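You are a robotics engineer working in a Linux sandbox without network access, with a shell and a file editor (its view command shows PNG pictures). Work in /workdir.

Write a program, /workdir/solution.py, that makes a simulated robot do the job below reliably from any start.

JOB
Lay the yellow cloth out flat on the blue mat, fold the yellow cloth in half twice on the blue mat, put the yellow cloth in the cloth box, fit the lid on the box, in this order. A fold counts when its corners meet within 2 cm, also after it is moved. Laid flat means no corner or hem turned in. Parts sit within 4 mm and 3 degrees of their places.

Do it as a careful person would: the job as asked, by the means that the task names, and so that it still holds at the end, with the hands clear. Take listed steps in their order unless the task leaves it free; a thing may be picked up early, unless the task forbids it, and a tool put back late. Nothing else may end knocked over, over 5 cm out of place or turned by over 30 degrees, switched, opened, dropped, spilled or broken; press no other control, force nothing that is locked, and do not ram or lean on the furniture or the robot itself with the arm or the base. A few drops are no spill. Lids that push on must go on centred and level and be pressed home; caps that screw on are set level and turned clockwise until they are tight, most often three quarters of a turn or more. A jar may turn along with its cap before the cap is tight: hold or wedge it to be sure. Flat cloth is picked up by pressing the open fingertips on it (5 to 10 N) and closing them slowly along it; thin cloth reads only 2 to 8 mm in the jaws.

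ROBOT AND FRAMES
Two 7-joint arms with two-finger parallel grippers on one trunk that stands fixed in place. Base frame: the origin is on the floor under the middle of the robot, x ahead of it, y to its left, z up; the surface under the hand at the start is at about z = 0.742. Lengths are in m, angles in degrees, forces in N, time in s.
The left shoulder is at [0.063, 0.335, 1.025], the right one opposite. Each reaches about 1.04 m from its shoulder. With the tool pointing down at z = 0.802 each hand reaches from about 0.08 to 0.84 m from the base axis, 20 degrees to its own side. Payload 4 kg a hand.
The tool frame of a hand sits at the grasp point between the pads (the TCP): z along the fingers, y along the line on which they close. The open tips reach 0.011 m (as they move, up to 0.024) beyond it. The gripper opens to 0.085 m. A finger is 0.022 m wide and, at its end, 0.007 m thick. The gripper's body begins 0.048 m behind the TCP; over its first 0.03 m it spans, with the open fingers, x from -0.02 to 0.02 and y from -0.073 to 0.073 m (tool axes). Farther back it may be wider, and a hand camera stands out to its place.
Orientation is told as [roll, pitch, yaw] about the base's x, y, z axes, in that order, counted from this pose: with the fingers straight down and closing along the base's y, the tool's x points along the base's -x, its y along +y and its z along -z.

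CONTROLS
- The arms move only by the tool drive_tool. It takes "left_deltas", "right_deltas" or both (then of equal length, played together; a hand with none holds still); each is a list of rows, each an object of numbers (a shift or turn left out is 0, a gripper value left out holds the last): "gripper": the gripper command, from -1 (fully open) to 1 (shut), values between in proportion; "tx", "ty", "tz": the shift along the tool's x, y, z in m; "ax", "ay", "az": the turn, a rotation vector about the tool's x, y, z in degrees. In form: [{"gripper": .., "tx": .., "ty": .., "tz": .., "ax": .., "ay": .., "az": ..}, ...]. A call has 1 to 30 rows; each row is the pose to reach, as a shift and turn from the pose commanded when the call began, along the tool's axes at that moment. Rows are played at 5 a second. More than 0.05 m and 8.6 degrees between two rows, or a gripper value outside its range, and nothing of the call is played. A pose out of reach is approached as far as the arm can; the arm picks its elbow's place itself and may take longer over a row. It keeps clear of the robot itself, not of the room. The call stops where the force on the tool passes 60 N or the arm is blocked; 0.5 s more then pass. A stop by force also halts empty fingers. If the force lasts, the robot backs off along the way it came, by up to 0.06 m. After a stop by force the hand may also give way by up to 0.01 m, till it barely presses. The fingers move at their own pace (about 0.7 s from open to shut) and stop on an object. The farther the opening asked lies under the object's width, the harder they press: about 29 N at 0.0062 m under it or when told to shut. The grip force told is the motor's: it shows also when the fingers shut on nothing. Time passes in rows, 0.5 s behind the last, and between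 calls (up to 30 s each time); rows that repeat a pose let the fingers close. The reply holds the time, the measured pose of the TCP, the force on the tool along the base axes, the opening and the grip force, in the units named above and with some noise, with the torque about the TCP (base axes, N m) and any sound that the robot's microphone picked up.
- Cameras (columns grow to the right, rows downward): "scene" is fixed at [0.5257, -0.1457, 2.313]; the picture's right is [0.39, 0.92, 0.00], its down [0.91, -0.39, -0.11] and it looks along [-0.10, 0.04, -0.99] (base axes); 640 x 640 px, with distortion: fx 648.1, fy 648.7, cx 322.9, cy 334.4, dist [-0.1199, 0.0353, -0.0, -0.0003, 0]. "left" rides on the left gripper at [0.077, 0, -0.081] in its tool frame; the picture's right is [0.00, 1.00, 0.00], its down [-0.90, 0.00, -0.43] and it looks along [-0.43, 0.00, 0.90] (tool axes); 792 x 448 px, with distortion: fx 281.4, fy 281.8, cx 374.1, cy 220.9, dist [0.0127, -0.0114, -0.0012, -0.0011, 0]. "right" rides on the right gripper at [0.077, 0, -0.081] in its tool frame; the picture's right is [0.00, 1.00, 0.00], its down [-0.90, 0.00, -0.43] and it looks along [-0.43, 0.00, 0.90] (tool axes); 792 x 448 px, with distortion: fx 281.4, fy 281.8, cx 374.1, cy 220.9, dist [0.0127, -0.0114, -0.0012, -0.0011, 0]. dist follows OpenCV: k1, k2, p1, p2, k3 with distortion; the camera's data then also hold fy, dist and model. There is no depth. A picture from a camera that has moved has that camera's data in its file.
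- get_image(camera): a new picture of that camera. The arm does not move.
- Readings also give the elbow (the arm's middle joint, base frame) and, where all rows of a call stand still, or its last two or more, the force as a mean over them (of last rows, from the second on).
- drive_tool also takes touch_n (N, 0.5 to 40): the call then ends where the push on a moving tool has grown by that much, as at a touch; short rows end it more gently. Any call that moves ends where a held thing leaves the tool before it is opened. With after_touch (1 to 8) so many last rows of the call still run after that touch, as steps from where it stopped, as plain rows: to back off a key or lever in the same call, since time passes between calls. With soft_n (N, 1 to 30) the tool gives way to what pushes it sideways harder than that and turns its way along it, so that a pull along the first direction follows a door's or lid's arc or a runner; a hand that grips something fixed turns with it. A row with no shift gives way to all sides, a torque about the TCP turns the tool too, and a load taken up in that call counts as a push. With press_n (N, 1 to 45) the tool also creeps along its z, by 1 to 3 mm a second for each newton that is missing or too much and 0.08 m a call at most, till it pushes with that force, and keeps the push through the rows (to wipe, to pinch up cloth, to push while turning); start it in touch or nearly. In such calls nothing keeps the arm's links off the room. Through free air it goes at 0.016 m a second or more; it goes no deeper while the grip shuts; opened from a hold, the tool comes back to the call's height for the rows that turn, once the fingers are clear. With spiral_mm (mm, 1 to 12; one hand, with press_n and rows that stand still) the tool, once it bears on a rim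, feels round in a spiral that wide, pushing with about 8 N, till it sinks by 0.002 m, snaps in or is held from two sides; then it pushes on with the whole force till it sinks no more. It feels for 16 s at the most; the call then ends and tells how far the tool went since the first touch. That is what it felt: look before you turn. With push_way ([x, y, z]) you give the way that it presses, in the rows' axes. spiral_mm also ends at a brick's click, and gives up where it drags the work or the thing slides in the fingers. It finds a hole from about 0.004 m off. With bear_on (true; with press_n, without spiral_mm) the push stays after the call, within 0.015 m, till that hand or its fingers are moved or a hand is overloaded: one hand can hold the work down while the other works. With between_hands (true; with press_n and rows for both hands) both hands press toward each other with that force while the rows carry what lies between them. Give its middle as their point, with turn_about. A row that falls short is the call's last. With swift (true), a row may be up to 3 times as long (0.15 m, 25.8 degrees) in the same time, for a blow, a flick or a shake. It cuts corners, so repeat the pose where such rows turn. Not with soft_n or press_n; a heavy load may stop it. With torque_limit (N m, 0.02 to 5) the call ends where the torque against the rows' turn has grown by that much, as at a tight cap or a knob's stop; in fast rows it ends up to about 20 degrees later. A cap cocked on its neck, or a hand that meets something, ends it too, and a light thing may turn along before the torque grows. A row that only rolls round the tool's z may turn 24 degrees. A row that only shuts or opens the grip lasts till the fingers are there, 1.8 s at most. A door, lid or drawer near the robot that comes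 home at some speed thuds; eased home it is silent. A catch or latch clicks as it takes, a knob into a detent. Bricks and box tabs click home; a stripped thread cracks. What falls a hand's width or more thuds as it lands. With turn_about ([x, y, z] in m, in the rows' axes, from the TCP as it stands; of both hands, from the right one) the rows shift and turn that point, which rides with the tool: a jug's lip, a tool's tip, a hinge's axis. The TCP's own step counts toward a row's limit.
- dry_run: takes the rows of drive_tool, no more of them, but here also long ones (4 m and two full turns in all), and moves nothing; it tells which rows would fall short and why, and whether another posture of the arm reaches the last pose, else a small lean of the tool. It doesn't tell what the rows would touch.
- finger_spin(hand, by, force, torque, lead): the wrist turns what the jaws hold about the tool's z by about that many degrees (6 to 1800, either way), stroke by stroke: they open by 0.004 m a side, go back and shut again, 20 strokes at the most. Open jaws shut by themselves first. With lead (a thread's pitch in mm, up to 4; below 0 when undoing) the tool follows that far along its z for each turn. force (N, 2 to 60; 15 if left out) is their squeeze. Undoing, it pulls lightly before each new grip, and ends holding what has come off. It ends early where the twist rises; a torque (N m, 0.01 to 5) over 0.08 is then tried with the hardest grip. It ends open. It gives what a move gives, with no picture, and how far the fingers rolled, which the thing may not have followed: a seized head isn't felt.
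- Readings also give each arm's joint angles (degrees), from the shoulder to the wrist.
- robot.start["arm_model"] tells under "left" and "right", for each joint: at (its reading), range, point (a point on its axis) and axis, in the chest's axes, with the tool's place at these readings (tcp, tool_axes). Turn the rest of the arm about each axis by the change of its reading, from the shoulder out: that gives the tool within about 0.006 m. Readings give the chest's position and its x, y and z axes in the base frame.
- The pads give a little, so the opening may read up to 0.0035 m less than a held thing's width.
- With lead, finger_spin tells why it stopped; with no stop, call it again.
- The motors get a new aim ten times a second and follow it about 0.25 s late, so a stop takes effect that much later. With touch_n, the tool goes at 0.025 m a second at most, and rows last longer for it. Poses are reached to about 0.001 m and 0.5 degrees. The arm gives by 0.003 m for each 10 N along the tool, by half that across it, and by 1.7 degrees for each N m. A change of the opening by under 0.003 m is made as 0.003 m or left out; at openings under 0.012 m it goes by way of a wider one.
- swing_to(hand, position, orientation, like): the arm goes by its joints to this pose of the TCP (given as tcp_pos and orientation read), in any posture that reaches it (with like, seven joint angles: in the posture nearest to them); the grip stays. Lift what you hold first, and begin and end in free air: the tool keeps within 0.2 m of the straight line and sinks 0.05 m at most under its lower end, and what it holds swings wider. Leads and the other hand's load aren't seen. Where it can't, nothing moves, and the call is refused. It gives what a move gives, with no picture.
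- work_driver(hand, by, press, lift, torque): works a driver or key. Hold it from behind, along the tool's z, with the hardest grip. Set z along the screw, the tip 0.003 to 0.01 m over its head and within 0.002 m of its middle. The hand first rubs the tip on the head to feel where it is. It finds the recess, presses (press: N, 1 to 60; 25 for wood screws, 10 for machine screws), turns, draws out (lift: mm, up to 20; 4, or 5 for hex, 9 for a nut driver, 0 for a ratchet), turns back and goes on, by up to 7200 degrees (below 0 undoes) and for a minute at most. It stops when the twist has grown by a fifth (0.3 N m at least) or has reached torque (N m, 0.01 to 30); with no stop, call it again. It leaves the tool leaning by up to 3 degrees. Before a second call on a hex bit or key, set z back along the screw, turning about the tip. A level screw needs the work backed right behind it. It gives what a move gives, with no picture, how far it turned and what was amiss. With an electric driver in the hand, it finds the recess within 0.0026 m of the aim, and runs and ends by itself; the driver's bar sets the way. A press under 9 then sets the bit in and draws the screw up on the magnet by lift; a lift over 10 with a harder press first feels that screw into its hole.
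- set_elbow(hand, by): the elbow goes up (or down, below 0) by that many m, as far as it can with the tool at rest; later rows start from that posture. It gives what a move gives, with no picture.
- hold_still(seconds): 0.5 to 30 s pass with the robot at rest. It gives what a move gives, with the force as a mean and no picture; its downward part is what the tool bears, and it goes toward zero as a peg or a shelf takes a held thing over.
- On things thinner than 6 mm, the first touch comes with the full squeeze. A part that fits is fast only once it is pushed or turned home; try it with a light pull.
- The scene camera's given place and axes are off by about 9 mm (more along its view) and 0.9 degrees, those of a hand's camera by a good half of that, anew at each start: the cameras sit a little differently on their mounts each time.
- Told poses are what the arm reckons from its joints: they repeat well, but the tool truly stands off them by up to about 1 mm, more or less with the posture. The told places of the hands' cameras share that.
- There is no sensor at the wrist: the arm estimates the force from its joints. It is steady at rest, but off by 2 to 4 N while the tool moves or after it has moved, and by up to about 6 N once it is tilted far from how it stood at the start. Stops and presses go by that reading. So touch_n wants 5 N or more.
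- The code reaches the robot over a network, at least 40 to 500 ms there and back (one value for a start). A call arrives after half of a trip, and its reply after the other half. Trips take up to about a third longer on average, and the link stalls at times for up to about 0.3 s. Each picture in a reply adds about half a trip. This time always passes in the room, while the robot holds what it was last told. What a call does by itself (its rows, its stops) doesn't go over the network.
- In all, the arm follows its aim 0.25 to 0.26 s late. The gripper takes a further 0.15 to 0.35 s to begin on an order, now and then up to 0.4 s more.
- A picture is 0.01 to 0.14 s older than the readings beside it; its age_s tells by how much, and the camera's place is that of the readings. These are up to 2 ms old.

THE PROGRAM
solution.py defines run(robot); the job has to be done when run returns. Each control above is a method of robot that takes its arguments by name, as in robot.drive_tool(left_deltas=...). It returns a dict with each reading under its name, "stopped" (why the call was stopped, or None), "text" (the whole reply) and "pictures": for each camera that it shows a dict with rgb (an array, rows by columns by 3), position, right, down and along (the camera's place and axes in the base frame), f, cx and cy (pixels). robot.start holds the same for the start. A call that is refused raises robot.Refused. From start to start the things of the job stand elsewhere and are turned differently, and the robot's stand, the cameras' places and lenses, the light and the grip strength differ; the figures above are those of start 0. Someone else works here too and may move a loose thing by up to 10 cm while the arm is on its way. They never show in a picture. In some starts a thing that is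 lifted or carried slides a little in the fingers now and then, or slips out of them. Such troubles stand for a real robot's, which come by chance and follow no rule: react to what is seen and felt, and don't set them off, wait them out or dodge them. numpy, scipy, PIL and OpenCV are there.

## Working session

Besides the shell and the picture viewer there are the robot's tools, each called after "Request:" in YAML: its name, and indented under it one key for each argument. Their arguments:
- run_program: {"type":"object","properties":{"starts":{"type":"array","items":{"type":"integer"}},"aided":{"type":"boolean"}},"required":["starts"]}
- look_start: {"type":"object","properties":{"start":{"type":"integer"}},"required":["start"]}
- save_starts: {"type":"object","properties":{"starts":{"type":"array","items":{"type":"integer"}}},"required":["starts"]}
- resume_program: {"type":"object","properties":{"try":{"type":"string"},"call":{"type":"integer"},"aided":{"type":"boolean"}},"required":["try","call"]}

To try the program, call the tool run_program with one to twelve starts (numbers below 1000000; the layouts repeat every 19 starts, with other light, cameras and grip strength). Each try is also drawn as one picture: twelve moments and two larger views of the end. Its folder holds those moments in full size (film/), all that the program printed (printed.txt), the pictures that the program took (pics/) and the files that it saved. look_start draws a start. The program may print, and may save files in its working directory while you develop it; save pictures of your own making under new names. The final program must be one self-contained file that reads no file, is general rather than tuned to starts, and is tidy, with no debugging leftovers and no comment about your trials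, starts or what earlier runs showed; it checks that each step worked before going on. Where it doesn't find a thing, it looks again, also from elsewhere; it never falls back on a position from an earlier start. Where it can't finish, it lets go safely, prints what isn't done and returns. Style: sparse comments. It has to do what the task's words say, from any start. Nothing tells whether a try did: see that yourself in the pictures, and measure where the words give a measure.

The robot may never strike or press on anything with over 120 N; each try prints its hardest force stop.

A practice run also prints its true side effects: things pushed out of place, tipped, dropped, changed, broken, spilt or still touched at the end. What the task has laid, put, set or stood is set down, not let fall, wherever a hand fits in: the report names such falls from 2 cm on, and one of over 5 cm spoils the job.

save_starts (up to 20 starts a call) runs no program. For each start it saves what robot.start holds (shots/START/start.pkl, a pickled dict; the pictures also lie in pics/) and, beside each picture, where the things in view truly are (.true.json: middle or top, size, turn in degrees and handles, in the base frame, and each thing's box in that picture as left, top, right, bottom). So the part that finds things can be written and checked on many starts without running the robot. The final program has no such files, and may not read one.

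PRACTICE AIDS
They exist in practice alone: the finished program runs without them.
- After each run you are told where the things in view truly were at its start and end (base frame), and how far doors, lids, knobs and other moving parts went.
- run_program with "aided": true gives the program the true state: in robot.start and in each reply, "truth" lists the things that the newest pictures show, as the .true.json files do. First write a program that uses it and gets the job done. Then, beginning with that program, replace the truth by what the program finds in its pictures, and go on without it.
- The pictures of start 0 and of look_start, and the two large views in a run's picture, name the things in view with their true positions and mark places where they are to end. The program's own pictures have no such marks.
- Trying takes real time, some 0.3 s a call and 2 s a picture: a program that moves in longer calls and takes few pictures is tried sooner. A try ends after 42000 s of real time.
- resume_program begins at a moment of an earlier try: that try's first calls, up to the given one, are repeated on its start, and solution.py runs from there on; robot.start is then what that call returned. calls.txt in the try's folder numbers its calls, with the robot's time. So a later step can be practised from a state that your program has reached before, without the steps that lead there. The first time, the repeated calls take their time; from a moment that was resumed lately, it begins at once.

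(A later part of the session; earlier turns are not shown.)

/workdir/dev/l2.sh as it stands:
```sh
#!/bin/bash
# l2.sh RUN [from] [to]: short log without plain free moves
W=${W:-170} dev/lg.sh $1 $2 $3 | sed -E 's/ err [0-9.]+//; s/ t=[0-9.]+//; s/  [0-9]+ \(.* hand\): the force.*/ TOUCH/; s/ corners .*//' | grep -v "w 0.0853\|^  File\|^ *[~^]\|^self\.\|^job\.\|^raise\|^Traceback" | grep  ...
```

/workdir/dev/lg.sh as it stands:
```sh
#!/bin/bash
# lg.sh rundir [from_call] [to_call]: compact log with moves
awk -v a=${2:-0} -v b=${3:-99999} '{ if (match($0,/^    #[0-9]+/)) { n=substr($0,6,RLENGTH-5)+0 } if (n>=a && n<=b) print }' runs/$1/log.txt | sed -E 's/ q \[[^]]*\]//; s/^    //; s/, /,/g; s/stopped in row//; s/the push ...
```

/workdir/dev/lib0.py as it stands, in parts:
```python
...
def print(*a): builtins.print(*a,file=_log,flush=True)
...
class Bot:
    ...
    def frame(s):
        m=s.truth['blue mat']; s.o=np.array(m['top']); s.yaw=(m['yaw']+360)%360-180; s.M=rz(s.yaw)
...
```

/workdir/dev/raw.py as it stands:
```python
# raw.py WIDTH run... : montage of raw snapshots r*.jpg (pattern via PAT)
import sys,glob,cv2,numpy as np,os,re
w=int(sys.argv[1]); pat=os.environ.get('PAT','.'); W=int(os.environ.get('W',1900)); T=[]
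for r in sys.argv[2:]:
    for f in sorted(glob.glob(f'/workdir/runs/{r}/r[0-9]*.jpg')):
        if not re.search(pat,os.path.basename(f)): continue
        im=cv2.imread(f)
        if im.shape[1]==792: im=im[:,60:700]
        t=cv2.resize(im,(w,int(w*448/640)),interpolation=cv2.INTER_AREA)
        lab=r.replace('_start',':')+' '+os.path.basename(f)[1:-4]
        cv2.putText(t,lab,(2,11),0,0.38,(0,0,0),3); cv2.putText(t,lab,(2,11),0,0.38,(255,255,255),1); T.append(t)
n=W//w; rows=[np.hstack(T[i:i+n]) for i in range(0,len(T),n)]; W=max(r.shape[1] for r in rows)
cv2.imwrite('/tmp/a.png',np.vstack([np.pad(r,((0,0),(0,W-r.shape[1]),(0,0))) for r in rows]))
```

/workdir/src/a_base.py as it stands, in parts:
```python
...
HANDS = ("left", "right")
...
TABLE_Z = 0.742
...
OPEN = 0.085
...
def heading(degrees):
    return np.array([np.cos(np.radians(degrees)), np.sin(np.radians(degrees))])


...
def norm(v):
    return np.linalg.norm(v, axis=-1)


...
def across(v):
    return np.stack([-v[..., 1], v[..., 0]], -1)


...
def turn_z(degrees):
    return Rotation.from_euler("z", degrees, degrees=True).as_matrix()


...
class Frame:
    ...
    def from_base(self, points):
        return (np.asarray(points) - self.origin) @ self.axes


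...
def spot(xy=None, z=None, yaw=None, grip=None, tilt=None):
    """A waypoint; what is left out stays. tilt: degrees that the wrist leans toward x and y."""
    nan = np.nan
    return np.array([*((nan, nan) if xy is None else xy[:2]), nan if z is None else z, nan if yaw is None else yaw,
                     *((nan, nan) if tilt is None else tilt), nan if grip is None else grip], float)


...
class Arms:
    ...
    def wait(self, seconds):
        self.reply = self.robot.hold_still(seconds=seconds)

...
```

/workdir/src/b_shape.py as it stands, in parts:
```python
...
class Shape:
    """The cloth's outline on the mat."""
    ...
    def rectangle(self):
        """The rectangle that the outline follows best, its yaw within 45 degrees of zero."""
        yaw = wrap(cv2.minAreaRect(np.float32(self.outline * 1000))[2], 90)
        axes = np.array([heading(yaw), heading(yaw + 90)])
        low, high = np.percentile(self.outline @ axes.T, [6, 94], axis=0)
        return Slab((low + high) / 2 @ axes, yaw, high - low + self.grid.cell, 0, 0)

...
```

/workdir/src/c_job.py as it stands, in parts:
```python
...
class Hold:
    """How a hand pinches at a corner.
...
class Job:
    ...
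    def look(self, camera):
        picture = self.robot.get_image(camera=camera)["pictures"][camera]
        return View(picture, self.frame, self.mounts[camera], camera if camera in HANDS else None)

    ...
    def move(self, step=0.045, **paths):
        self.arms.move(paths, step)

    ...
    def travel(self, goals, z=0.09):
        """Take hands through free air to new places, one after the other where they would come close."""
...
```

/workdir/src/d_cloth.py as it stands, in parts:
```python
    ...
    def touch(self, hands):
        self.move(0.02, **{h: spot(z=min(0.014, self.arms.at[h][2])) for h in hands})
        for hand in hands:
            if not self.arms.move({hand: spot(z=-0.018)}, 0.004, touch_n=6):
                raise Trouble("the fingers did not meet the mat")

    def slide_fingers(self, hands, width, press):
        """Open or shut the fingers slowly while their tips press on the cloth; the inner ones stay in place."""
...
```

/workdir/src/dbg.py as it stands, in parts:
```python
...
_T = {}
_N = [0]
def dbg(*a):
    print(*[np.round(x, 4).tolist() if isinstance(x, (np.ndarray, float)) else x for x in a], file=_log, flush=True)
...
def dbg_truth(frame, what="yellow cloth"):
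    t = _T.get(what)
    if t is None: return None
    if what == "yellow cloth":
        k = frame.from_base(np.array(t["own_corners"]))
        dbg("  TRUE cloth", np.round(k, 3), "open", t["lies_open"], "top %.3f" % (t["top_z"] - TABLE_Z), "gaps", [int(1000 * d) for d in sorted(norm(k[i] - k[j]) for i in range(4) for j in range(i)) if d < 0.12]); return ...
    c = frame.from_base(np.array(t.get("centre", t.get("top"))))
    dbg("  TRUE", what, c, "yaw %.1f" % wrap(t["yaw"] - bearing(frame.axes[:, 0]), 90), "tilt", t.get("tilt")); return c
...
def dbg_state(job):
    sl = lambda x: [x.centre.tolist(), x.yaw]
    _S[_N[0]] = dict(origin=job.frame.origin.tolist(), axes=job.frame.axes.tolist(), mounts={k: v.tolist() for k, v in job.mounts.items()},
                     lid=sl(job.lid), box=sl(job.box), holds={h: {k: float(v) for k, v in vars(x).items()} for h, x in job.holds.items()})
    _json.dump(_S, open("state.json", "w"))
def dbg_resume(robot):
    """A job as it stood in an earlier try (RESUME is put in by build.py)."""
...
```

Request:
resume_program:
  try: "019_start1"
  call: 184
  aided: true

```text
start 1: the program ran to its end; ended at 470 s after 29 calls; force stops 0; side effects: none; picture: runs/020_start1/film.png
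truly, at the start (base frame, m): yellow cloth middle [0.502, -0.035, 0.761], its own corners [[0.467, -0.006, 0.743], [0.407, -0.074, 0.745], [0.493, -0.112, 0.743], [0.623, 0.081, 0.743]], 27% lying open; blue mat top [0.556, -0.048, 0.742], turned -174.0 degrees; cloth box top [0.543, -0.396, 0.746], turned -84.0 degrees; box lid middle [0.572, 0.291, 0.761], turned 13.0 degrees; cloth box middle [0.543, -0.396, 0.764], turned -84.0 degrees
truly, at the end (base frame, m): yellow cloth middle [0.516, -0.031, 0.746], its own corners [[0.398, -0.011, 0.745], [0.409, -0.029, 0.743], [0.4, 0.007, 0.743], [0.399, 0.011, 0.743]], 27% lying open; blue mat top [0.556, -0.048, 0.742], turned -174.0 degrees; cloth box top [0.543, -0.396, 0.746], turned -84.0 degrees; box lid middle [0.441, 0.373, 0.761], turned 5.0 degrees; cloth box middle [0.543, -0.396, 0.764], turned -84.0 degrees
```

```bash
cd /workdir; dev/l2.sh 020_start1 | cut -c1-150; PAT='_r.jpg' W=1500 python3 dev/raw.py 500 020_start1
```

```text
slab [-0.0504,0.0538] 23.1458 [0.1776,0.3569]
#189 l [0.016,0.0806,-0.0023] yaw 203 F [-0.1,-0.7,2.3] w 0.05 0.3 TOUCH
#190 l [0.0163,0.0801,0.0007] yaw 203 F [-0.8,0.1,3.2] w 0.0025 30.9 
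#191 l [0.0154,0.0804,0.0076] yaw 203 F [-0.2,0.5,0.3] w 0.0025 30.5 
-- pinchL
  TRUE cloth [[-0.183,0.186,0.002],[-0.045,-0.135,0.004],[-0.041,-0.137,0.001],[-0.184,0.186,0.001]] open 0.48 top 0.024 gaps [1,5]
#193 l [0.0161,0.0808,0.0291] yaw 203 F [-1.6,1.2,1.0] w 0.0025 31.2 
-- liftL
  TRUE cloth [[-0.183,0.185,0.002],[-0.045,-0.134,0.004],[-0.041,-0.137,0.001],[-0.183,0.186,0.001]] open 0.48 top 0.045 gaps [1,5]
#195 l [0.0155,0.0807,0.0091] yaw 203 F [-1.8,0.5,1.6] w 0.0025 30.7 
#197 r [-0.1044,0.0312,-0.0034] yaw 23 F [-0.4,-1.6,0.6] w 0.0605 0.5 TOUCH
#198 r [-0.1041,0.0318,0.0017] yaw 23 F [-0.2,0.6,1.3] w 0.0025 30.8 
#199 l [0.0156,0.0803,0.03] yaw 203 F [-0.3,1.5,0.7] w 0.0025 30.5 
#199 r [-0.1053,0.0307,0.0301] yaw 23 F [1.9,-0.5,-3.4] w 0.0025 30.7 
-- pinchR
  TRUE cloth [[-0.195,0.141,0.001],[-0.083,-0.11,0.002],[-0.069,-0.126,0.001],[-0.191,0.165,0.001]] open 0.44 top 0.058 gaps [20,24]
#201 l [0.0148,0.0802,0.1795] yaw 203 F [-1.3,0.9,0.9] w 0.0025 30.9 
#201 r [-0.1047,0.0305,0.1801] yaw 23 F [-0.7,-0.1,-3.0] w 0.0025 30.9 
-- hang
  TRUE cloth [[-0.139,0.026,0.034],[-0.132,0.002,0.038],[-0.132,0.014,0.016],[-0.132,0.021,0.017]] open 0.06 top 0.208 gaps [7,18,22,25,25,28]
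#205 l [0.0545,-0.0101,0.0114] yaw 203 F [-1.6,1.5,3.0] w 0.0025 30.6 
#205 r [-0.0645,-0.0608,0.0125] yaw 23 F [-1.3,0.7,-0.7] w 0.0025 31.0 
-- low
  TRUE cloth [[-0.159,0.052,0.003],[-0.15,0.032,0.001],[-0.157,0.069,0.001],[-0.157,0.073,0.001]] open 0.25 top 0.040 gaps [4,17,21,22,37,41]
-- open
  TRUE cloth [[-0.16,0.051,0.003],[-0.15,0.032,0.001],[-0.156,0.069,0.001],[-0.156,0.073,0.001]] open 0.27 top 0.029 gaps [4,18,21,22,37,41]
#211 l [-0.0912,0.2013,0.3292] yaw 0 F [-1.5,1.4,1.8] w 0.0828 0.0 
[213] survey cover 0.271 rect 0.180x0.191 yaw 27 misfit 0.016
  TRUE cloth [[-0.16,0.051,0.003],[-0.15,0.032,0.001],[-0.156,0.069,0.001],[-0.156,0.073,0.001]] open 0.27 top 0.029 gaps [4,18,21,22,37,41]
```

View /tmp/a.png

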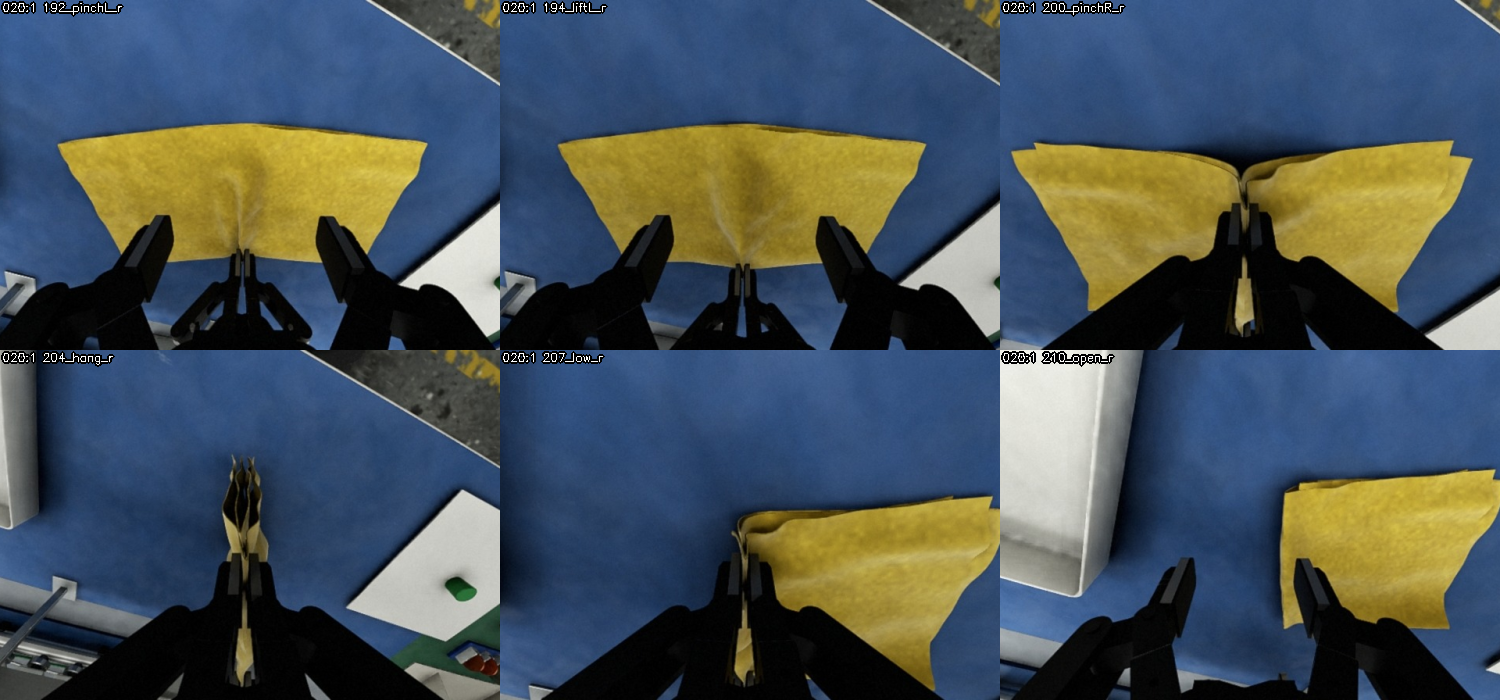

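```bash
cd /workdir && cat > dev/x9.py <<'E'

def snap(job, name, hands=HANDS):
    for h in hands:
        v = job.look(h); cv2.imwrite(f"r{_N[0]:03d}_{name}_{h[0]}.jpg", v.rgb[..., ::-1].astype(np.uint8), [1, 92])
    dbg("--", name); dbg_truth(job.frame); dbg_state(job)

def run(robot):
    job = dbg_resume(robot); arms = job.arms
    try:
        slab = Shape([job.look(h) for h in HANDS]).rectangle()
        a = slab.yaw; ex = heading(a); ey = across(ex); c = slab.centre.copy()
        dbg("slab", c, a, slab.size)
        off = {"left": 0.0875 - 0.016, "right": -0.0875 + 0.03}
        holds = {"left": Hold(a + 180, -4, 45, centred=True), "right": Hold(a, -4, -45, centred=True)}
        P = lambda h, d, z, g=None: spot(c + off[h] * ex + d * ey, z, holds[h].yaw, g, holds[h].lean * heading(holds[h].yaw))
        job.travel({h: P(h, 0, 0.09, 0.055 if h == "left" else OPEN) for h in HANDS})
        job.touch(["left"]); job.holds["left"] = holds["left"]
        job.slide_fingers(["left"], 0, 0.0025)
        job.move(0.01, left=spot(z=0.005))
        for k in range(2):
            c += 0.02 * ex
            job.move(0.006, left=P("left", 0, 0.005), right=P("right", 0, 0.07))
            snap(job, "drag", ["right"])
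        job.move(0.02, right=[P("right", 0, 0.05, 0.06), P("right", 0, -0.0005)])
        job.holds["right"] = holds["right"]
        job.slide_fingers(["right"], 0, 0.0)
        snap(job, "pinchR", ["right"])
        job.move(0.02, **{h: spot(z=0.18) for h in HANDS}); arms.wait(0.5)
        snap(job, "hang", ["right"])
        job.move(0.02, **{h: [P(h, 0.08 + d, z) for d, z in ((0, 0.18), (-0.02, 0.145), (-0.1, 0.08), (-0.15, 0.03), (-0.18, 0.012))] for h in HANDS})
        snap(job, "low", ["right"])
        job.move(0.01, **{h: [P(h, -0.115, 0.012, 0.03), P(h, -0.13, 0.012, 0.06), P(h, -0.16, 0.012), spot(z=0.07)] for h in HANDS}); job.holds = {}
        snap(job, "open", ["right"])
    except Exception:
        dbg(_tb.format_exc()); print(_tb.format_exc()[-60:])
E
python3 build.py dev/x9.py --resume=019_start1:184
```

```text
1062 lines
```

Request:
resume_program:
  try: "019_start1"
  call: 184
  aided: true

```text
start 1: the program ran to its end; ended at 465 s after 21 calls; force stops 0; side effects: none; picture: runs/021_start1/film.png
truly, at the start (base frame, m): yellow cloth middle [0.502, -0.035, 0.761], its own corners [[0.467, -0.006, 0.743], [0.407, -0.074, 0.745], [0.493, -0.112, 0.743], [0.623, 0.081, 0.743]], 27% lying open; blue mat top [0.556, -0.048, 0.742], turned -174.0 degrees; cloth box top [0.543, -0.396, 0.746], turned -84.0 degrees; box lid middle [0.572, 0.291, 0.761], turned 13.0 degrees; cloth box middle [0.543, -0.396, 0.764], turned -84.0 degrees
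truly, at the end (base frame, m): yellow cloth middle [0.554, -0.016, 0.745], its own corners [[0.429, -0.019, 0.743], [0.452, 0.031, 0.743], [0.45, 0.039, 0.744], [0.431, 0.003, 0.743]], 29% lying open; blue mat top [0.556, -0.048, 0.742], turned -174.0 degrees; cloth box top [0.543, -0.396, 0.746], turned -84.0 degrees; box lid middle [0.441, 0.373, 0.761], turned 5.0 degrees; cloth box middle [0.543, -0.396, 0.764], turned -84.0 degrees; green gauge plug middle [1.019, -0.089, 0.749], turned 6.0 degrees; green gauge plug middle [1.062, -0.085, 0.749], turned 6.0 degrees; green gauge lead middle [1.057, -0.255, 0.745]; red gauge plug middle [1.067, 0.085, 0.749], turned -174.0 degrees; white gauge plug middle [1.103, -0.081, 0.749], turned 6.0 degrees
```

```bash
cd /workdir; dev/l2.sh 021_start1 | cut -c1-150; PAT='_r.jpg' W=1350 python3 dev/raw.py 450 021_start1
```

```text
slab [-0.0503,0.0537] 23.0968 [0.1777,0.3569]
#189 l [0.0159,0.08,-0.0035] yaw 203 F [-0.4,-0.5,2.9] w 0.0555 0.2 TOUCH
#190 l [0.0167,0.0795,0.0009] yaw 203 F [-0.8,-0.3,4.7] w 0.0025 30.4 
#191 l [0.0155,0.0807,0.0048] yaw 203 F [-1.0,-0.7,-0.1] w 0.0025 31.0 
#192 l [0.0337,0.09,0.0043] yaw 203 F [-1.7,0.6,0.9] w 0.0025 31.3 
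-- drag
  TRUE cloth [[-0.177,0.183,0.002],[-0.027,-0.12,0.005],[-0.024,-0.124,0.001],[-0.178,0.184,0.001]] open 0.47 top 0.027 gaps [1,6]
#194 l [0.0516,0.098,0.0048] yaw 203 F [-2.2,0.1,0.8] w 0.0025 30.7 
-- drag
  TRUE cloth [[-0.168,0.173,0.002],[-0.015,-0.11,0.005],[-0.013,-0.114,0.001],[-0.17,0.175,0.001]] open 0.46 top 0.032 gaps [2,6]
#196 r [-0.0671,0.046,-0.0009] yaw 23 F [1.8,-1.2,-1.1] w 0.06 0.0 
#197 r [-0.0666,0.0466,0.0051] yaw 23 F [0.6,-1.1,-2.1] w 0.0032 3.4 
-- pinchR
  TRUE cloth [[-0.168,0.136,0.001],[-0.017,-0.109,0.003],[-0.018,-0.111,0.001],[-0.169,0.157,0.001]] open 0.44 top 0.034 gaps [3,20]
#199 l [0.0517,0.0979,0.1798] yaw 203 F [-0.5,0.3,0.7] w 0.0025 30.4 
#199 r [-0.0657,0.0463,0.1796] yaw 23 F [0.1,-1.3,-3.8] w 0.0032 3.6 
-- hang
  TRUE cloth [[-0.119,0.036,0.055],[-0.073,0.034,0.017],[-0.077,0.039,0.012],[-0.105,0.032,0.036]] open 0.06 top 0.209 gaps [8,23,37,37,59,59]
#202 l [0.0908,0.006,0.0119] yaw 203 F [-1.0,1.1,1.1] w 0.0025 30.8 
#202 r [-0.0271,-0.0459,0.0121] yaw 23 F [0.6,0.4,0.5] w 0.0035 4.9 
-- low
  TRUE cloth [[-0.131,0.041,0.001],[-0.103,0.089,0.001],[-0.106,0.097,0.001],[-0.127,0.063,0.001]] open 0.26 top 0.041 gaps [8,22,35,40,55,61]
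-- open
  TRUE cloth [[-0.129,0.04,0.001],[-0.102,0.088,0.001],[-0.103,0.096,0.002],[-0.125,0.062,0.001]] open 0.29 top 0.018 gaps [8,22,35,40,55,61]
```

View /tmp/a.png

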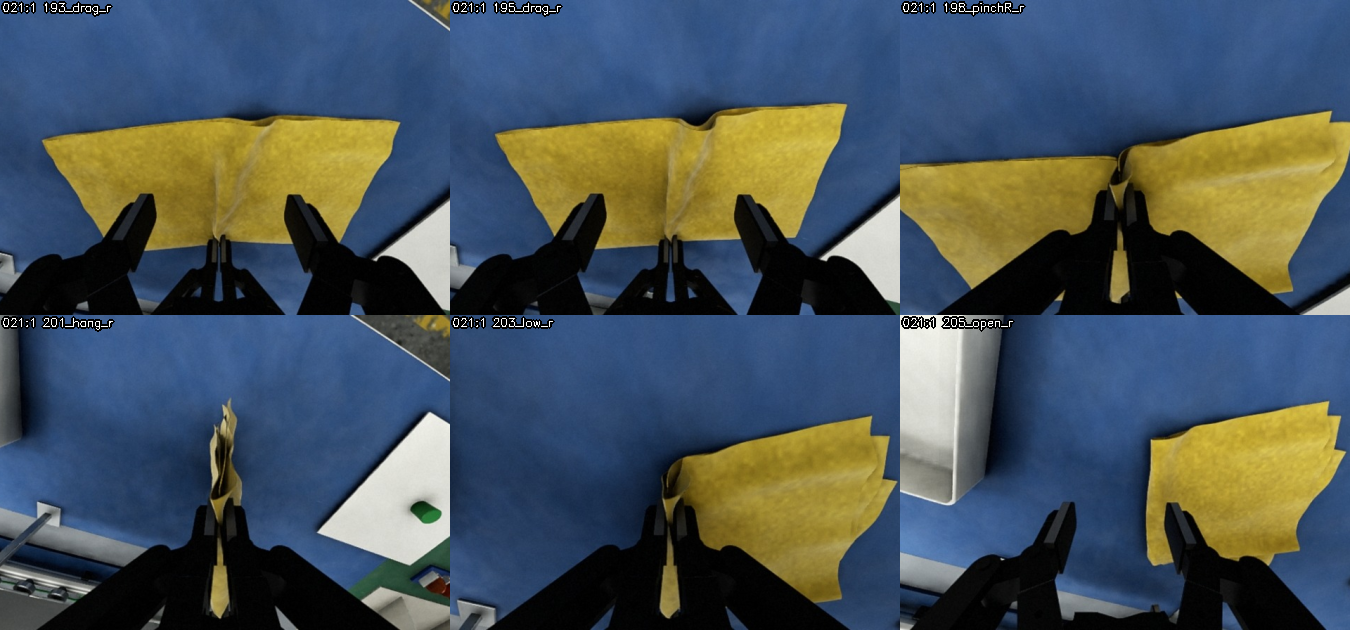

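```bash
cd /workdir && cat >> src/dbg.py <<'E'
def snap(job, name, hands=("right",)):
    for h in hands:
        v = job.look(h); cv2.imwrite(f"r{_N[0]:03d}_{name}_{h[0]}.jpg", v.rgb[..., ::-1].astype(np.uint8), [1, 92])
    dbg("--", _N[0], name); dbg_truth(job.frame); dbg_state(job)
E
cat > dev/x9.py <<'E'

def run(robot):
    job = dbg_resume(robot); arms = job.arms
    try:
        slab = Shape([job.look(h) for h in HANDS]).rectangle()
        a = slab.yaw; ex = heading(a); ey = across(ex); c = slab.centre.copy()
        off = {"left": 0.0875 - 0.016, "right": -0.0875 + 0.013}
        holds = {"left": Hold(a + 180, -4, 45, centred=True), "right": Hold(a, 0, -45, centred=True)}
        P = lambda h, d, z, g=None: spot(c + off[h] * ex + d * ey, z, holds[h].yaw, g, holds[h].lean * heading(holds[h].yaw))
        job.travel({h: P(h, 0, 0.07, 0.055) for h in HANDS})
        sh = Shape([job.look("right")]); loc = (sh.outline - c) @ np.array([ex, ey]).T
        hem = np.median(loc[(abs(loc[:, 1]) < 0.04) & (loc[:, 0] < -0.07), 0]) - 0.001
        dbg("hem", hem)
        off["right"] = hem + 0.015
        job.move(0.02, right=P("right", 0, 0.014))
        job.touch(["right"]); z = arms.at["right"][2]
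        off["right"] += 0.011
        job.move(0.004, right=[spot(z=z - 0.001), P("right", 0, z - 0.001), spot(z=0.012)])
        off["right"] = hem - 0.011 + 0.006
        job.move(0.01, right=P("right", 0, 0.012))
        snap(job, "exposed")
        job.touch(HANDS); job.holds = dict(holds)
        job.slide_fingers(HANDS, 0.015, 0.002)
        snap(job, "tent", HANDS)
        off["right"] = hem + 0.016
        job.move(0.005, right=[spot(z=0.005), P("right", 0, 0.005)])
        job.move(**{h: spot(grip=0) for h in HANDS})
        snap(job, "pinchR")
        job.move(0.02, **{h: spot(z=0.18) for h in HANDS}); arms.wait(0.5)
        snap(job, "hang")
        job.move(0.02, **{h: [P(h, 0.08 + d, z) for d, z in ((0, 0.18), (-0.02, 0.145), (-0.1, 0.08), (-0.15, 0.03), (-0.18, 0.012))] for h in HANDS})
        job.move(0.01, **{h: [P(h, -0.115, 0.012, 0.03), P(h, -0.13, 0.012, 0.06), P(h, -0.16, 0.012), spot(z=0.07)] for h in HANDS}); job.holds = {}
        snap(job, "open")
    except Exception:
        dbg(_tb.format_exc()); print(_tb.format_exc()[-60:])
E
python3 build.py dev/x9.py --resume=019_start1:184
```

```text
1066 lines
```

Request:
resume_program:
  try: "019_start1"
  call: 184
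  aided: true

```text
start 1: the program ran to its end; ended at 461 s after 25 calls; force stops 0; side effects: none; picture: runs/022_start1/film.png
truly, at the start (base frame, m): yellow cloth middle [0.502, -0.035, 0.761], its own corners [[0.467, -0.006, 0.743], [0.407, -0.074, 0.745], [0.493, -0.112, 0.743], [0.623, 0.081, 0.743]], 27% lying open; blue mat top [0.556, -0.048, 0.742], turned -174.0 degrees; cloth box top [0.543, -0.396, 0.746], turned -84.0 degrees; box lid middle [0.572, 0.291, 0.761], turned 13.0 degrees; cloth box middle [0.543, -0.396, 0.764], turned -84.0 degrees
truly, at the end (base frame, m): yellow cloth middle [0.534, -0.032, 0.747], its own corners [[0.43, 0.009, 0.75], [0.427, -0.008, 0.743], [0.415, 0.018, 0.743], [0.424, 0.021, 0.744]], 27% lying open; cloth box top [0.543, -0.396, 0.746], turned -84.0 degrees; box lid middle [0.441, 0.373, 0.761], turned 5.0 degrees; cloth box middle [0.543, -0.396, 0.764], turned -84.0 degrees; green gauge plug middle [1.019, -0.089, 0.749], turned 6.0 degrees; green gauge plug middle [1.062, -0.085, 0.749], turned 6.0 degrees; green gauge lead middle [1.057, -0.255, 0.745]
```

```bash
cd /workdir; dev/l2.sh 022_start1 | cut -c1-150; W=1350 python3 dev/raw.py 450 022_start1
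```

```text
hem -0.0892
#191 r [-0.1194,0.0258,-0.0031] yaw 23 F [-0.9,-1.3,0.4] w 0.0553 0.7 TOUCH
-- 194 exposed
  TRUE cloth [[-0.203,0.176,0.002],[-0.067,-0.142,0.005],[-0.061,-0.145,0.001],[-0.202,0.18,0.001]] open 0.51 top 0.011 gaps [4,7]
#196 l [0.016,0.0815,-0.0033] yaw 203 F [-1.3,0.7,2.2] w 0.0553 0.1 TOUCH
#197 r [-0.1369,0.0156,-0.0036] yaw 23 F [-0.4,-1.4,-0.7] w 0.0553 0.1 TOUCH
#198 l [0.0166,0.0813,0.0009] yaw 203 F [-2.3,1.6,4.9] w 0.0147 0.8 
#198 r [-0.1365,0.0155,0.0006] yaw 23 F [-0.1,-1.2,1.9] w 0.0152 0.5 
-- 200 tent
  TRUE cloth [[-0.192,0.162,0.002],[-0.072,-0.127,0.004],[-0.071,-0.129,0.001],[-0.193,0.164,0.001]] open 0.46 top 0.030 gaps [2,3]
#201 r [-0.1176,0.0248,0.0048] yaw 23 F [1.6,-0.2,-2.3] w 0.0147 0.0 
#202 l [0.0162,0.0815,0.0008] yaw 203 F [-1.7,2.4,4.9] w 0.002 28.0 
#202 r [-0.1178,0.0248,0.0048] yaw 23 F [1.2,-0.2,-2.1] w 0.002 31.0 
-- 203 pinchR
  TRUE cloth [[-0.18,0.167,0.002],[-0.069,-0.122,0.005],[-0.067,-0.128,0.001],[-0.181,0.169,0.001]] open 0.45 top 0.032 gaps [2,7]
#204 l [0.0163,0.0816,0.1806] yaw 203 F [-0.3,1.7,0.8] w 0.002 27.8 
#204 r [-0.1179,0.0244,0.1804] yaw 23 F [0.1,-0.9,-2.4] w 0.002 31.0 
-- 206 hang
  TRUE cloth [[-0.125,0.047,0.028],[-0.115,0.017,0.027],[-0.12,0.017,0.017],[-0.117,0.028,0.019]] open 0.08 top 0.202 gaps [11,11,13,22,31,32]
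#207 l [0.0541,-0.0102,0.0122] yaw 203 F [-1.0,0.6,2.2] w 0.0025 28.5 
#207 r [-0.0792,-0.0672,0.0113] yaw 23 F [1.2,-0.4,-2.6] w 0.002 30.5 
-- 209 open
  TRUE cloth [[-0.126,0.068,0.008],[-0.13,0.051,0.001],[-0.14,0.078,0.001],[-0.131,0.08,0.002]] open 0.27 top 0.029 gaps [9,14,18,18,28,29]
```

View /tmp/a.png

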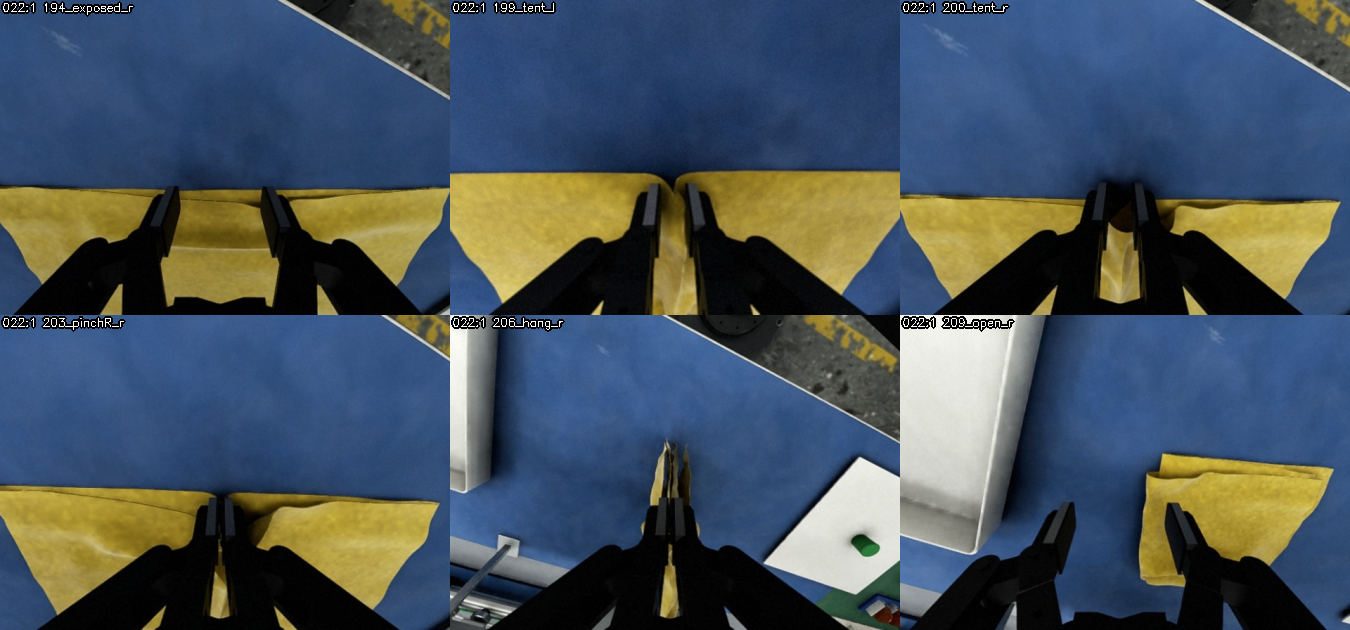

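```bash
cd /workdir && cat > dev/x9.py <<'E'

def run(robot):
    job = dbg_resume(robot); arms = job.arms
    try:
        slab = Shape([job.look(h) for h in HANDS]).rectangle()
        a = slab.yaw; ex = heading(a); ey = across(ex); c = slab.centre.copy()
        off = {"left": 0.0875 - 0.016, "right": -0.0875 + 0.013}
        holds = {"left": Hold(a + 180, -4, 45, centred=True), "right": Hold(a, 0, -45, centred=True)}
        P = lambda h, d, z, g=None, t=0: spot(c + off[h] * ex + d * ey, z, holds[h].yaw, g, holds[h].lean * heading(holds[h].yaw) - t * ey)
        job.travel({h: P(h, 0, 0.07, 0.055) for h in HANDS})
        sh = Shape([job.look("right")]); loc = (sh.outline - c) @ np.array([ex, ey]).T
        hem = np.median(loc[(abs(loc[:, 1]) < 0.04) & (loc[:, 0] < -0.07), 0]) - 0.001
        off["right"] = hem + 0.012
        job.move(0.02, right=P("right", 0, 0.014))
        job.touch(["right"]); z = arms.at["right"][2]
        off["right"] += 0.009
        job.move(0.004, right=[spot(z=z - 0.001), P("right", 0, z - 0.001), spot(z=0.012)])
        off["right"] = hem - 0.011 + 0.007
        job.move(0.01, right=P("right", 0, 0.012))
        snap(job, "exposed")
        job.touch(HANDS); job.holds = dict(holds)
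        job.slide_fingers(HANDS, 0, 0.002)
        job.move(0.01, **{h: spot(z=0.015) for h in HANDS})
        snap(job, "pinchR")
        job.move(0.02, **{h: spot(z=0.18) for h in HANDS}); arms.wait(0.5)
        snap(job, "hang")
        job.move(0.015, **{h: [P(h, 0.1 + d, z) for d, z in ((0, 0.18), (0, 0.17), (-0.04, 0.148), (-0.13, 0.08))] for h in HANDS})
        snap(job, "half")
        job.move(0.015, **{h: [P(h, 0.1 + d, z) for d, z in ((-0.18, 0.03), (-0.21, 0.008))] for h in HANDS})
        snap(job, "low")
        job.move(0.01, **{h: [P(h, -0.122, 0.012, 0.03), P(h, -0.137, 0.012, 0.06), P(h, -0.16, 0.012), spot(z=0.07)] for h in HANDS}); job.holds = {}
        snap(job, "open")
    except Exception:
        dbg(_tb.format_exc()); print(_tb.format_exc()[-60:])
E
python3 build.py dev/x9.py --resume=019_start1:184
```

```text
1065 lines
```

Request:
resume_program:
  try: "019_start1"
  call: 184
  aided: true

```text
start 1: the program ran to its end; ended at 461 s after 25 calls; force stops 0; side effects: none; picture: runs/023_start1/film.png
truly, at the start (base frame, m): yellow cloth middle [0.502, -0.035, 0.761], its own corners [[0.467, -0.006, 0.743], [0.407, -0.074, 0.745], [0.493, -0.112, 0.743], [0.623, 0.081, 0.743]], 27% lying open; blue mat top [0.556, -0.048, 0.742], turned -174.0 degrees; cloth box top [0.543, -0.396, 0.746], turned -84.0 degrees; box lid middle [0.572, 0.291, 0.761], turned 13.0 degrees; cloth box middle [0.543, -0.396, 0.764], turned -84.0 degrees
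truly, at the end (base frame, m): yellow cloth middle [0.538, -0.015, 0.749], its own corners [[0.435, 0.033, 0.744], [0.411, -0.015, 0.743], [0.468, 0.019, 0.744], [0.47, 0.086, 0.743]], 31% lying open; blue mat top [0.556, -0.048, 0.742], turned -174.0 degrees; cloth box top [0.543, -0.396, 0.746], turned -84.0 degrees; box lid middle [0.441, 0.373, 0.761], turned 5.0 degrees; cloth box middle [0.543, -0.396, 0.764], turned -84.0 degrees; green gauge plug middle [1.019, -0.089, 0.749], turned 6.0 degrees; green gauge plug middle [1.062, -0.085, 0.749], turned 6.0 degrees; green gauge lead middle [1.057, -0.255, 0.745]
```

```bash
cd /workdir; dev/l2.sh 023_start1 | cut -c1-150; W=1350 python3 dev/raw.py 450 023_start1
```

```text
#191 r [-0.1223,0.0239,-0.0031] yaw 23 F [-0.3,-1.6,1.0] w 0.0555 1.9 TOUCH
-- 194 exposed
  TRUE cloth [[-0.201,0.178,0.002],[-0.067,-0.142,0.005],[-0.061,-0.145,0.001],[-0.202,0.18,0.001]] open 0.51 top 0.010 gaps [2,7]
#196 l [0.0162,0.0816,-0.0034] yaw 203 F [-1.7,1.6,2.0] w 0.0555 0.4 TOUCH
#197 r [-0.1361,0.0169,-0.003] yaw 23 F [-0.2,-1.0,-0.3] w 0.0548 0.2 TOUCH
#198 l [0.0168,0.0806,0.0008] yaw 203 F [-1.3,1.3,3.7] w 0.0025 30.0 
#198 r [-0.136,0.0171,0.0007] yaw 23 F [-0.7,-3.3,0.5] w 0.0015 30.9 
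#199 l [0.0162,0.0814,0.015] yaw 203 F [-0.7,1.2,0.9] w 0.0025 31.1 
#199 r [-0.1364,0.0168,0.0146] yaw 23 F [0.7,0.1,-3.2] w 0.0015 30.8 
-- 200 pinchR
  TRUE cloth [[-0.173,0.183,0.003],[-0.075,-0.116,0.003],[-0.049,-0.135,0.002],[-0.177,0.185,0.001]] open 0.46 top 0.034 gaps [5,31]
#201 l [0.0161,0.0811,0.1798] yaw 203 F [-1.1,0.4,0.5] w 0.0025 30.4 
#201 r [-0.1362,0.0163,0.1799] yaw 23 F [-0.6,-0.6,-0.7] w 0.0015 30.8 
-- 203 hang
  TRUE cloth [[-0.107,0.062,0.007],[-0.133,0.005,0.037],[-0.084,0.015,0.001],[-0.085,0.101,0.001]] open 0.09 top 0.196 gaps [45,52,61,69,85,112]
#204 l [0.0273,0.0548,0.0795] yaw 203 F [-0.9,0.8,1.6] w 0.0025 30.4 
#204 r [-0.1245,-0.0108,0.0789] yaw 23 F [0.3,0.5,-2.5] w 0.0015 30.8 
-- 205 half
  TRUE cloth [[-0.148,0.138,0.004],[-0.158,0.062,0.001],[-0.11,0.099,0.001],[-0.092,0.181,0.001]] open 0.24 top 0.097 gaps [54,61,70,77,83]
#206 l [0.0579,-0.0198,0.0084] yaw 203 F [-2.4,0.7,4.3] w 0.0025 30.7 
#206 r [-0.094,-0.0848,0.0074] yaw 23 F [1.0,-0.5,-1.9] w 0.0015 30.9 
-- 207 low
  TRUE cloth [[-0.119,0.094,0.002],[-0.149,0.047,0.001],[-0.089,0.076,0.002],[-0.081,0.143,0.001]] open 0.29 top 0.027 gaps [35,55,61,66,67,117]
-- 209 open
  TRUE cloth [[-0.118,0.091,0.002],[-0.147,0.046,0.001],[-0.087,0.074,0.002],[-0.078,0.141,0.001]] open 0.31 top 0.023 gaps [35,53,63,66,67,116]
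```

View /tmp/a.png

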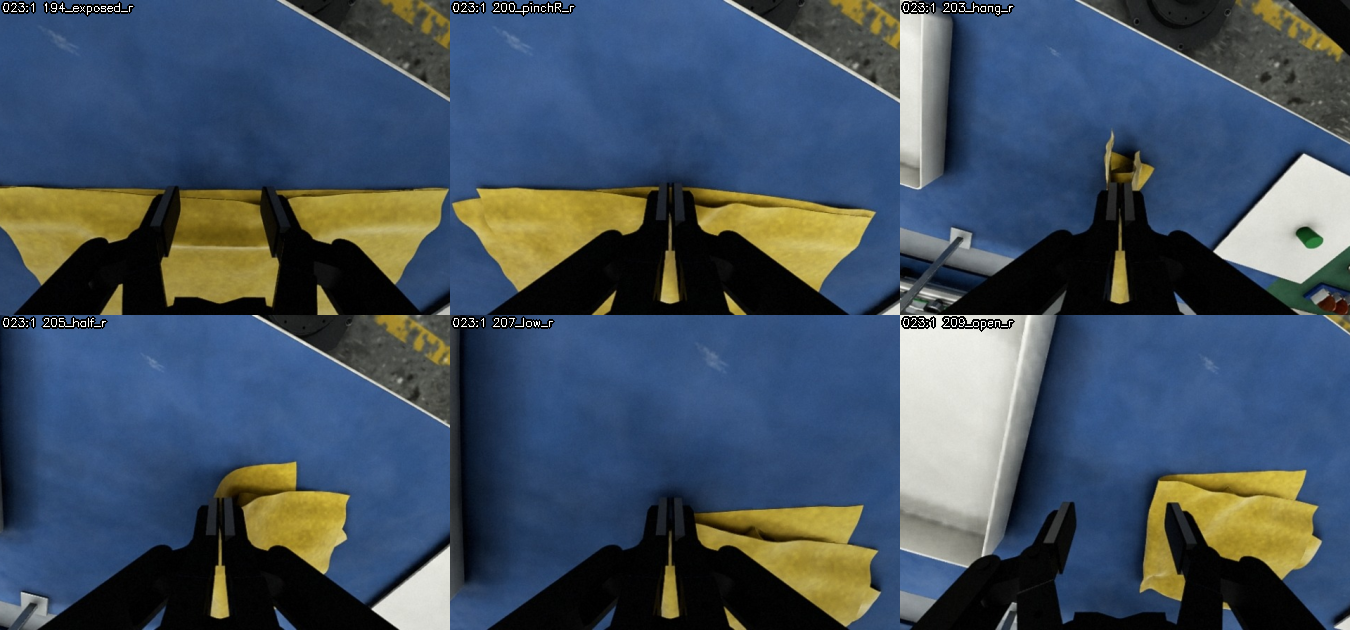

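```bash
cd /workdir && python3 - <<'E'
s=open('dev/x9.py').read()
s=s.replace('off["right"] += 0.009','off["right"] += 0.012')
s=s.replace('''off["right"] = hem - 0.011 + 0.007
        job.move(0.01, right=P("right", 0, 0.012))''','''off["right"] = hem + 0.0107 + 0.002; holds["right"].lean = -14
        job.move(0.01, right=P("right", 0, 0.014))''')
open('dev/x9.py','w').write(s)
E
python3 build.py dev/x9.py --resume=019_start1:184
```

```text
1065 lines
```

Request:
resume_program:
  try: "019_start1"
  call: 184
  aided: true

```text
start 1: the program ran to its end; ended at 465 s after 25 calls; force stops 0; side effects: none; picture: runs/024_start1/film.png
truly, at the start (base frame, m): yellow cloth middle [0.502, -0.035, 0.761], its own corners [[0.467, -0.006, 0.743], [0.407, -0.074, 0.745], [0.493, -0.112, 0.743], [0.623, 0.081, 0.743]], 27% lying open; blue mat top [0.556, -0.048, 0.742], turned -174.0 degrees; cloth box top [0.543, -0.396, 0.746], turned -84.0 degrees; box lid middle [0.572, 0.291, 0.761], turned 13.0 degrees; cloth box middle [0.543, -0.396, 0.764], turned -84.0 degrees
truly, at the end (base frame, m): yellow cloth middle [0.529, -0.03, 0.745], its own corners [[0.421, 0.016, 0.748], [0.413, -0.005, 0.743], [0.41, 0.005, 0.743], [0.421, 0.016, 0.743]], 26% lying open; blue mat top [0.556, -0.048, 0.742], turned -174.0 degrees; cloth box top [0.543, -0.396, 0.746], turned -84.0 degrees; box lid middle [0.441, 0.373, 0.761], turned 5.0 degrees; cloth box middle [0.543, -0.396, 0.764], turned -84.0 degrees; green gauge plug middle [1.019, -0.089, 0.749], turned 6.0 degrees; green gauge plug middle [1.062, -0.085, 0.749], turned 6.0 degrees; green gauge lead middle [1.057, -0.255, 0.745]
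```

```bash
cd /workdir; dev/l2.sh 024_start1 | cut -c1-150; W=1350 python3 dev/raw.py 450 024_start1
```

```text
#191 r [-0.122,0.0242,-0.0031] yaw 23 F [-0.9,-0.4,0.1] w 0.0553 0.6 TOUCH
-- 194 exposed
  TRUE cloth [[-0.202,0.177,0.001],[-0.067,-0.141,0.005],[-0.062,-0.145,0.001],[-0.202,0.18,0.001]] open 0.51 top 0.012 gaps [3,7]
#196 l [0.016,0.0809,-0.0034] yaw 203 F [-1.5,1.1,2.3] w 0.0555 0.4 TOUCH
#197 r [-0.1207,0.023,-0.0015] yaw 23 F [-1.2,-2.0,-0.7] w 0.0553 0.0 TOUCH
#198 l [0.016,0.0818,0.0009] yaw 203 F [-1.5,1.8,4.4] w 0.002 30.4 
#198 r [-0.1213,0.0248,0.0027] yaw 23 F [-0.6,-1.2,0.9] w 0.0053 3.1 
#199 l [0.0159,0.0821,0.0153] yaw 203 F [-0.1,0.6,0.3] w 0.002 30.4 
#199 r [-0.1212,0.0228,0.015] yaw 23 F [0.6,-2.2,-0.7] w 0.0027 31.3 
-- 200 pinchR
  TRUE cloth [[-0.182,0.166,0.001],[-0.065,-0.127,0.004],[-0.065,-0.129,0.001],[-0.184,0.164,0.001]] open 0.45 top 0.037 gaps [2,3]
#201 l [0.016,0.0818,0.1807] yaw 203 F [0.6,0.7,-0.1] w 0.002 30.6 
#201 r [-0.1214,0.0231,0.1803] yaw 23 F [0.5,-2.4,-1.3] w 0.0027 30.8 
-- 203 hang
  TRUE cloth [[-0.115,0.035,0.019],[-0.123,0.011,0.024],[-0.124,0.016,0.016],[-0.111,0.027,0.018]] open 0.06 top 0.199 gaps [8,9,17,20,21,25]
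#204 l [0.0272,0.0552,0.0793] yaw 203 F [-1.3,1.1,1.5] w 0.002 30.2 
#204 r [-0.1102,-0.0047,0.0797] yaw 23 F [-0.9,-2.2,-1.5] w 0.0027 31.0 
-- 205 half
  TRUE cloth [[-0.151,0.117,0.003],[-0.15,0.075,0.001],[-0.159,0.1,0.001],[-0.147,0.114,0.001]] open 0.19 top 0.099 gaps [4,18,18,26,39,41]
#206 l [0.0578,-0.0192,0.0097] yaw 203 F [-2.5,2.5,5.8] w 0.0025 31.3 
#206 r [-0.0783,-0.0782,0.0097] yaw 23 F [-0.0,-1.5,3.3] w 0.0032 30.7 
-- 207 low
  TRUE cloth [[-0.134,0.077,0.006],[-0.144,0.057,0.001],[-0.147,0.066,0.001],[-0.134,0.076,0.001]] open 0.25 top 0.030 gaps [5,9,16,17,21,23]
-- 209 open
  TRUE cloth [[-0.134,0.076,0.006],[-0.144,0.056,0.001],[-0.146,0.066,0.001],[-0.134,0.076,0.001]] open 0.26 top 0.019 gaps [5,10,15,16,22,23]
```

View /tmp/a.png

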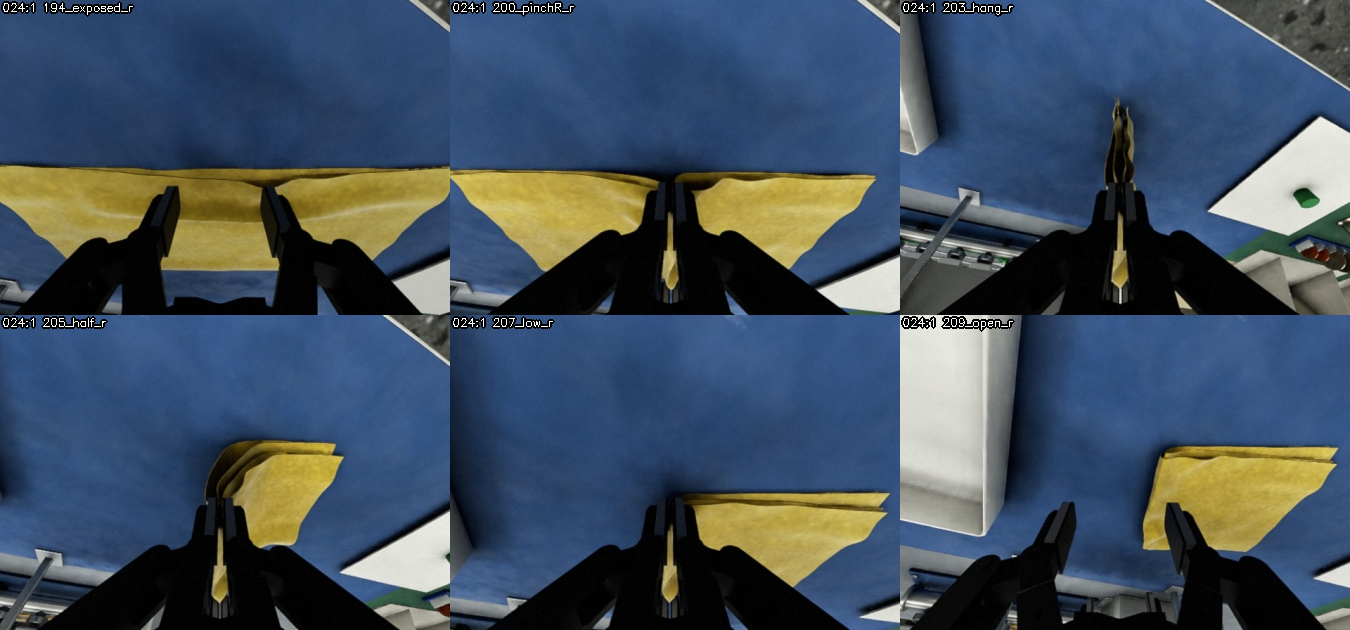

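```bash
cd /workdir && python3 - <<'E'
s=open('src/dbg.py').read()
s=s.replace('''    dbg("--", _N[0], name); dbg_truth(job.frame); dbg_state(job)''','''    dbg_state(job); t = _T.get("yellow cloth")
    if t is None: return
    k = job.frame.from_base(np.array(t["own_corners"])) @ turn_z(_A[0])
    dbg("--", _N[0], name, " ".join("(%d %d %d)" % tuple(np.round(p * 1000)) for p in k), "top %d" % (1000 * (t["top_z"] - TABLE_Z)), "gaps", [int(1000 * d) for d in sorted(norm(k[i] - k[j]) for i in range(4) for j in range(i)) if d < 0.12])
_A = [23]''')
open('src/dbg.py','w').write(s)
s=open('dev/x9.py').read()
s=s.replace('''        snap(job, "hang")
''','''        snap(job, "hang", HANDS)
        for k in range(2):
            off["left"] += 0.004
            job.move(0.002, left=[P("left", 0, 0.18)] * 3); snap(job, "pull")
''').replace('snap(job, "pinchR")','snap(job, "pinchR", HANDS)').replace('''        snap(job, "half")\n''','').replace("(-0.21, 0.008)","(-0.225, 0.011)").replace('''P(h, -0.122, 0.012, 0.03), P(h, -0.137, 0.012, 0.06), P(h, -0.16, 0.012)''','''P(h, -0.137, 0.012, 0.03), P(h, -0.152, 0.012, 0.06), P(h, -0.175, 0.012)''').replace('snap(job, "open")','snap(job, "open", HANDS)').replace('''        snap(job, "low")\n''','')
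open('dev/x9.py','w').write(s)
E
python3 build.py dev/x9.py --resume=019_start1:184
```

```text
1070 lines
```

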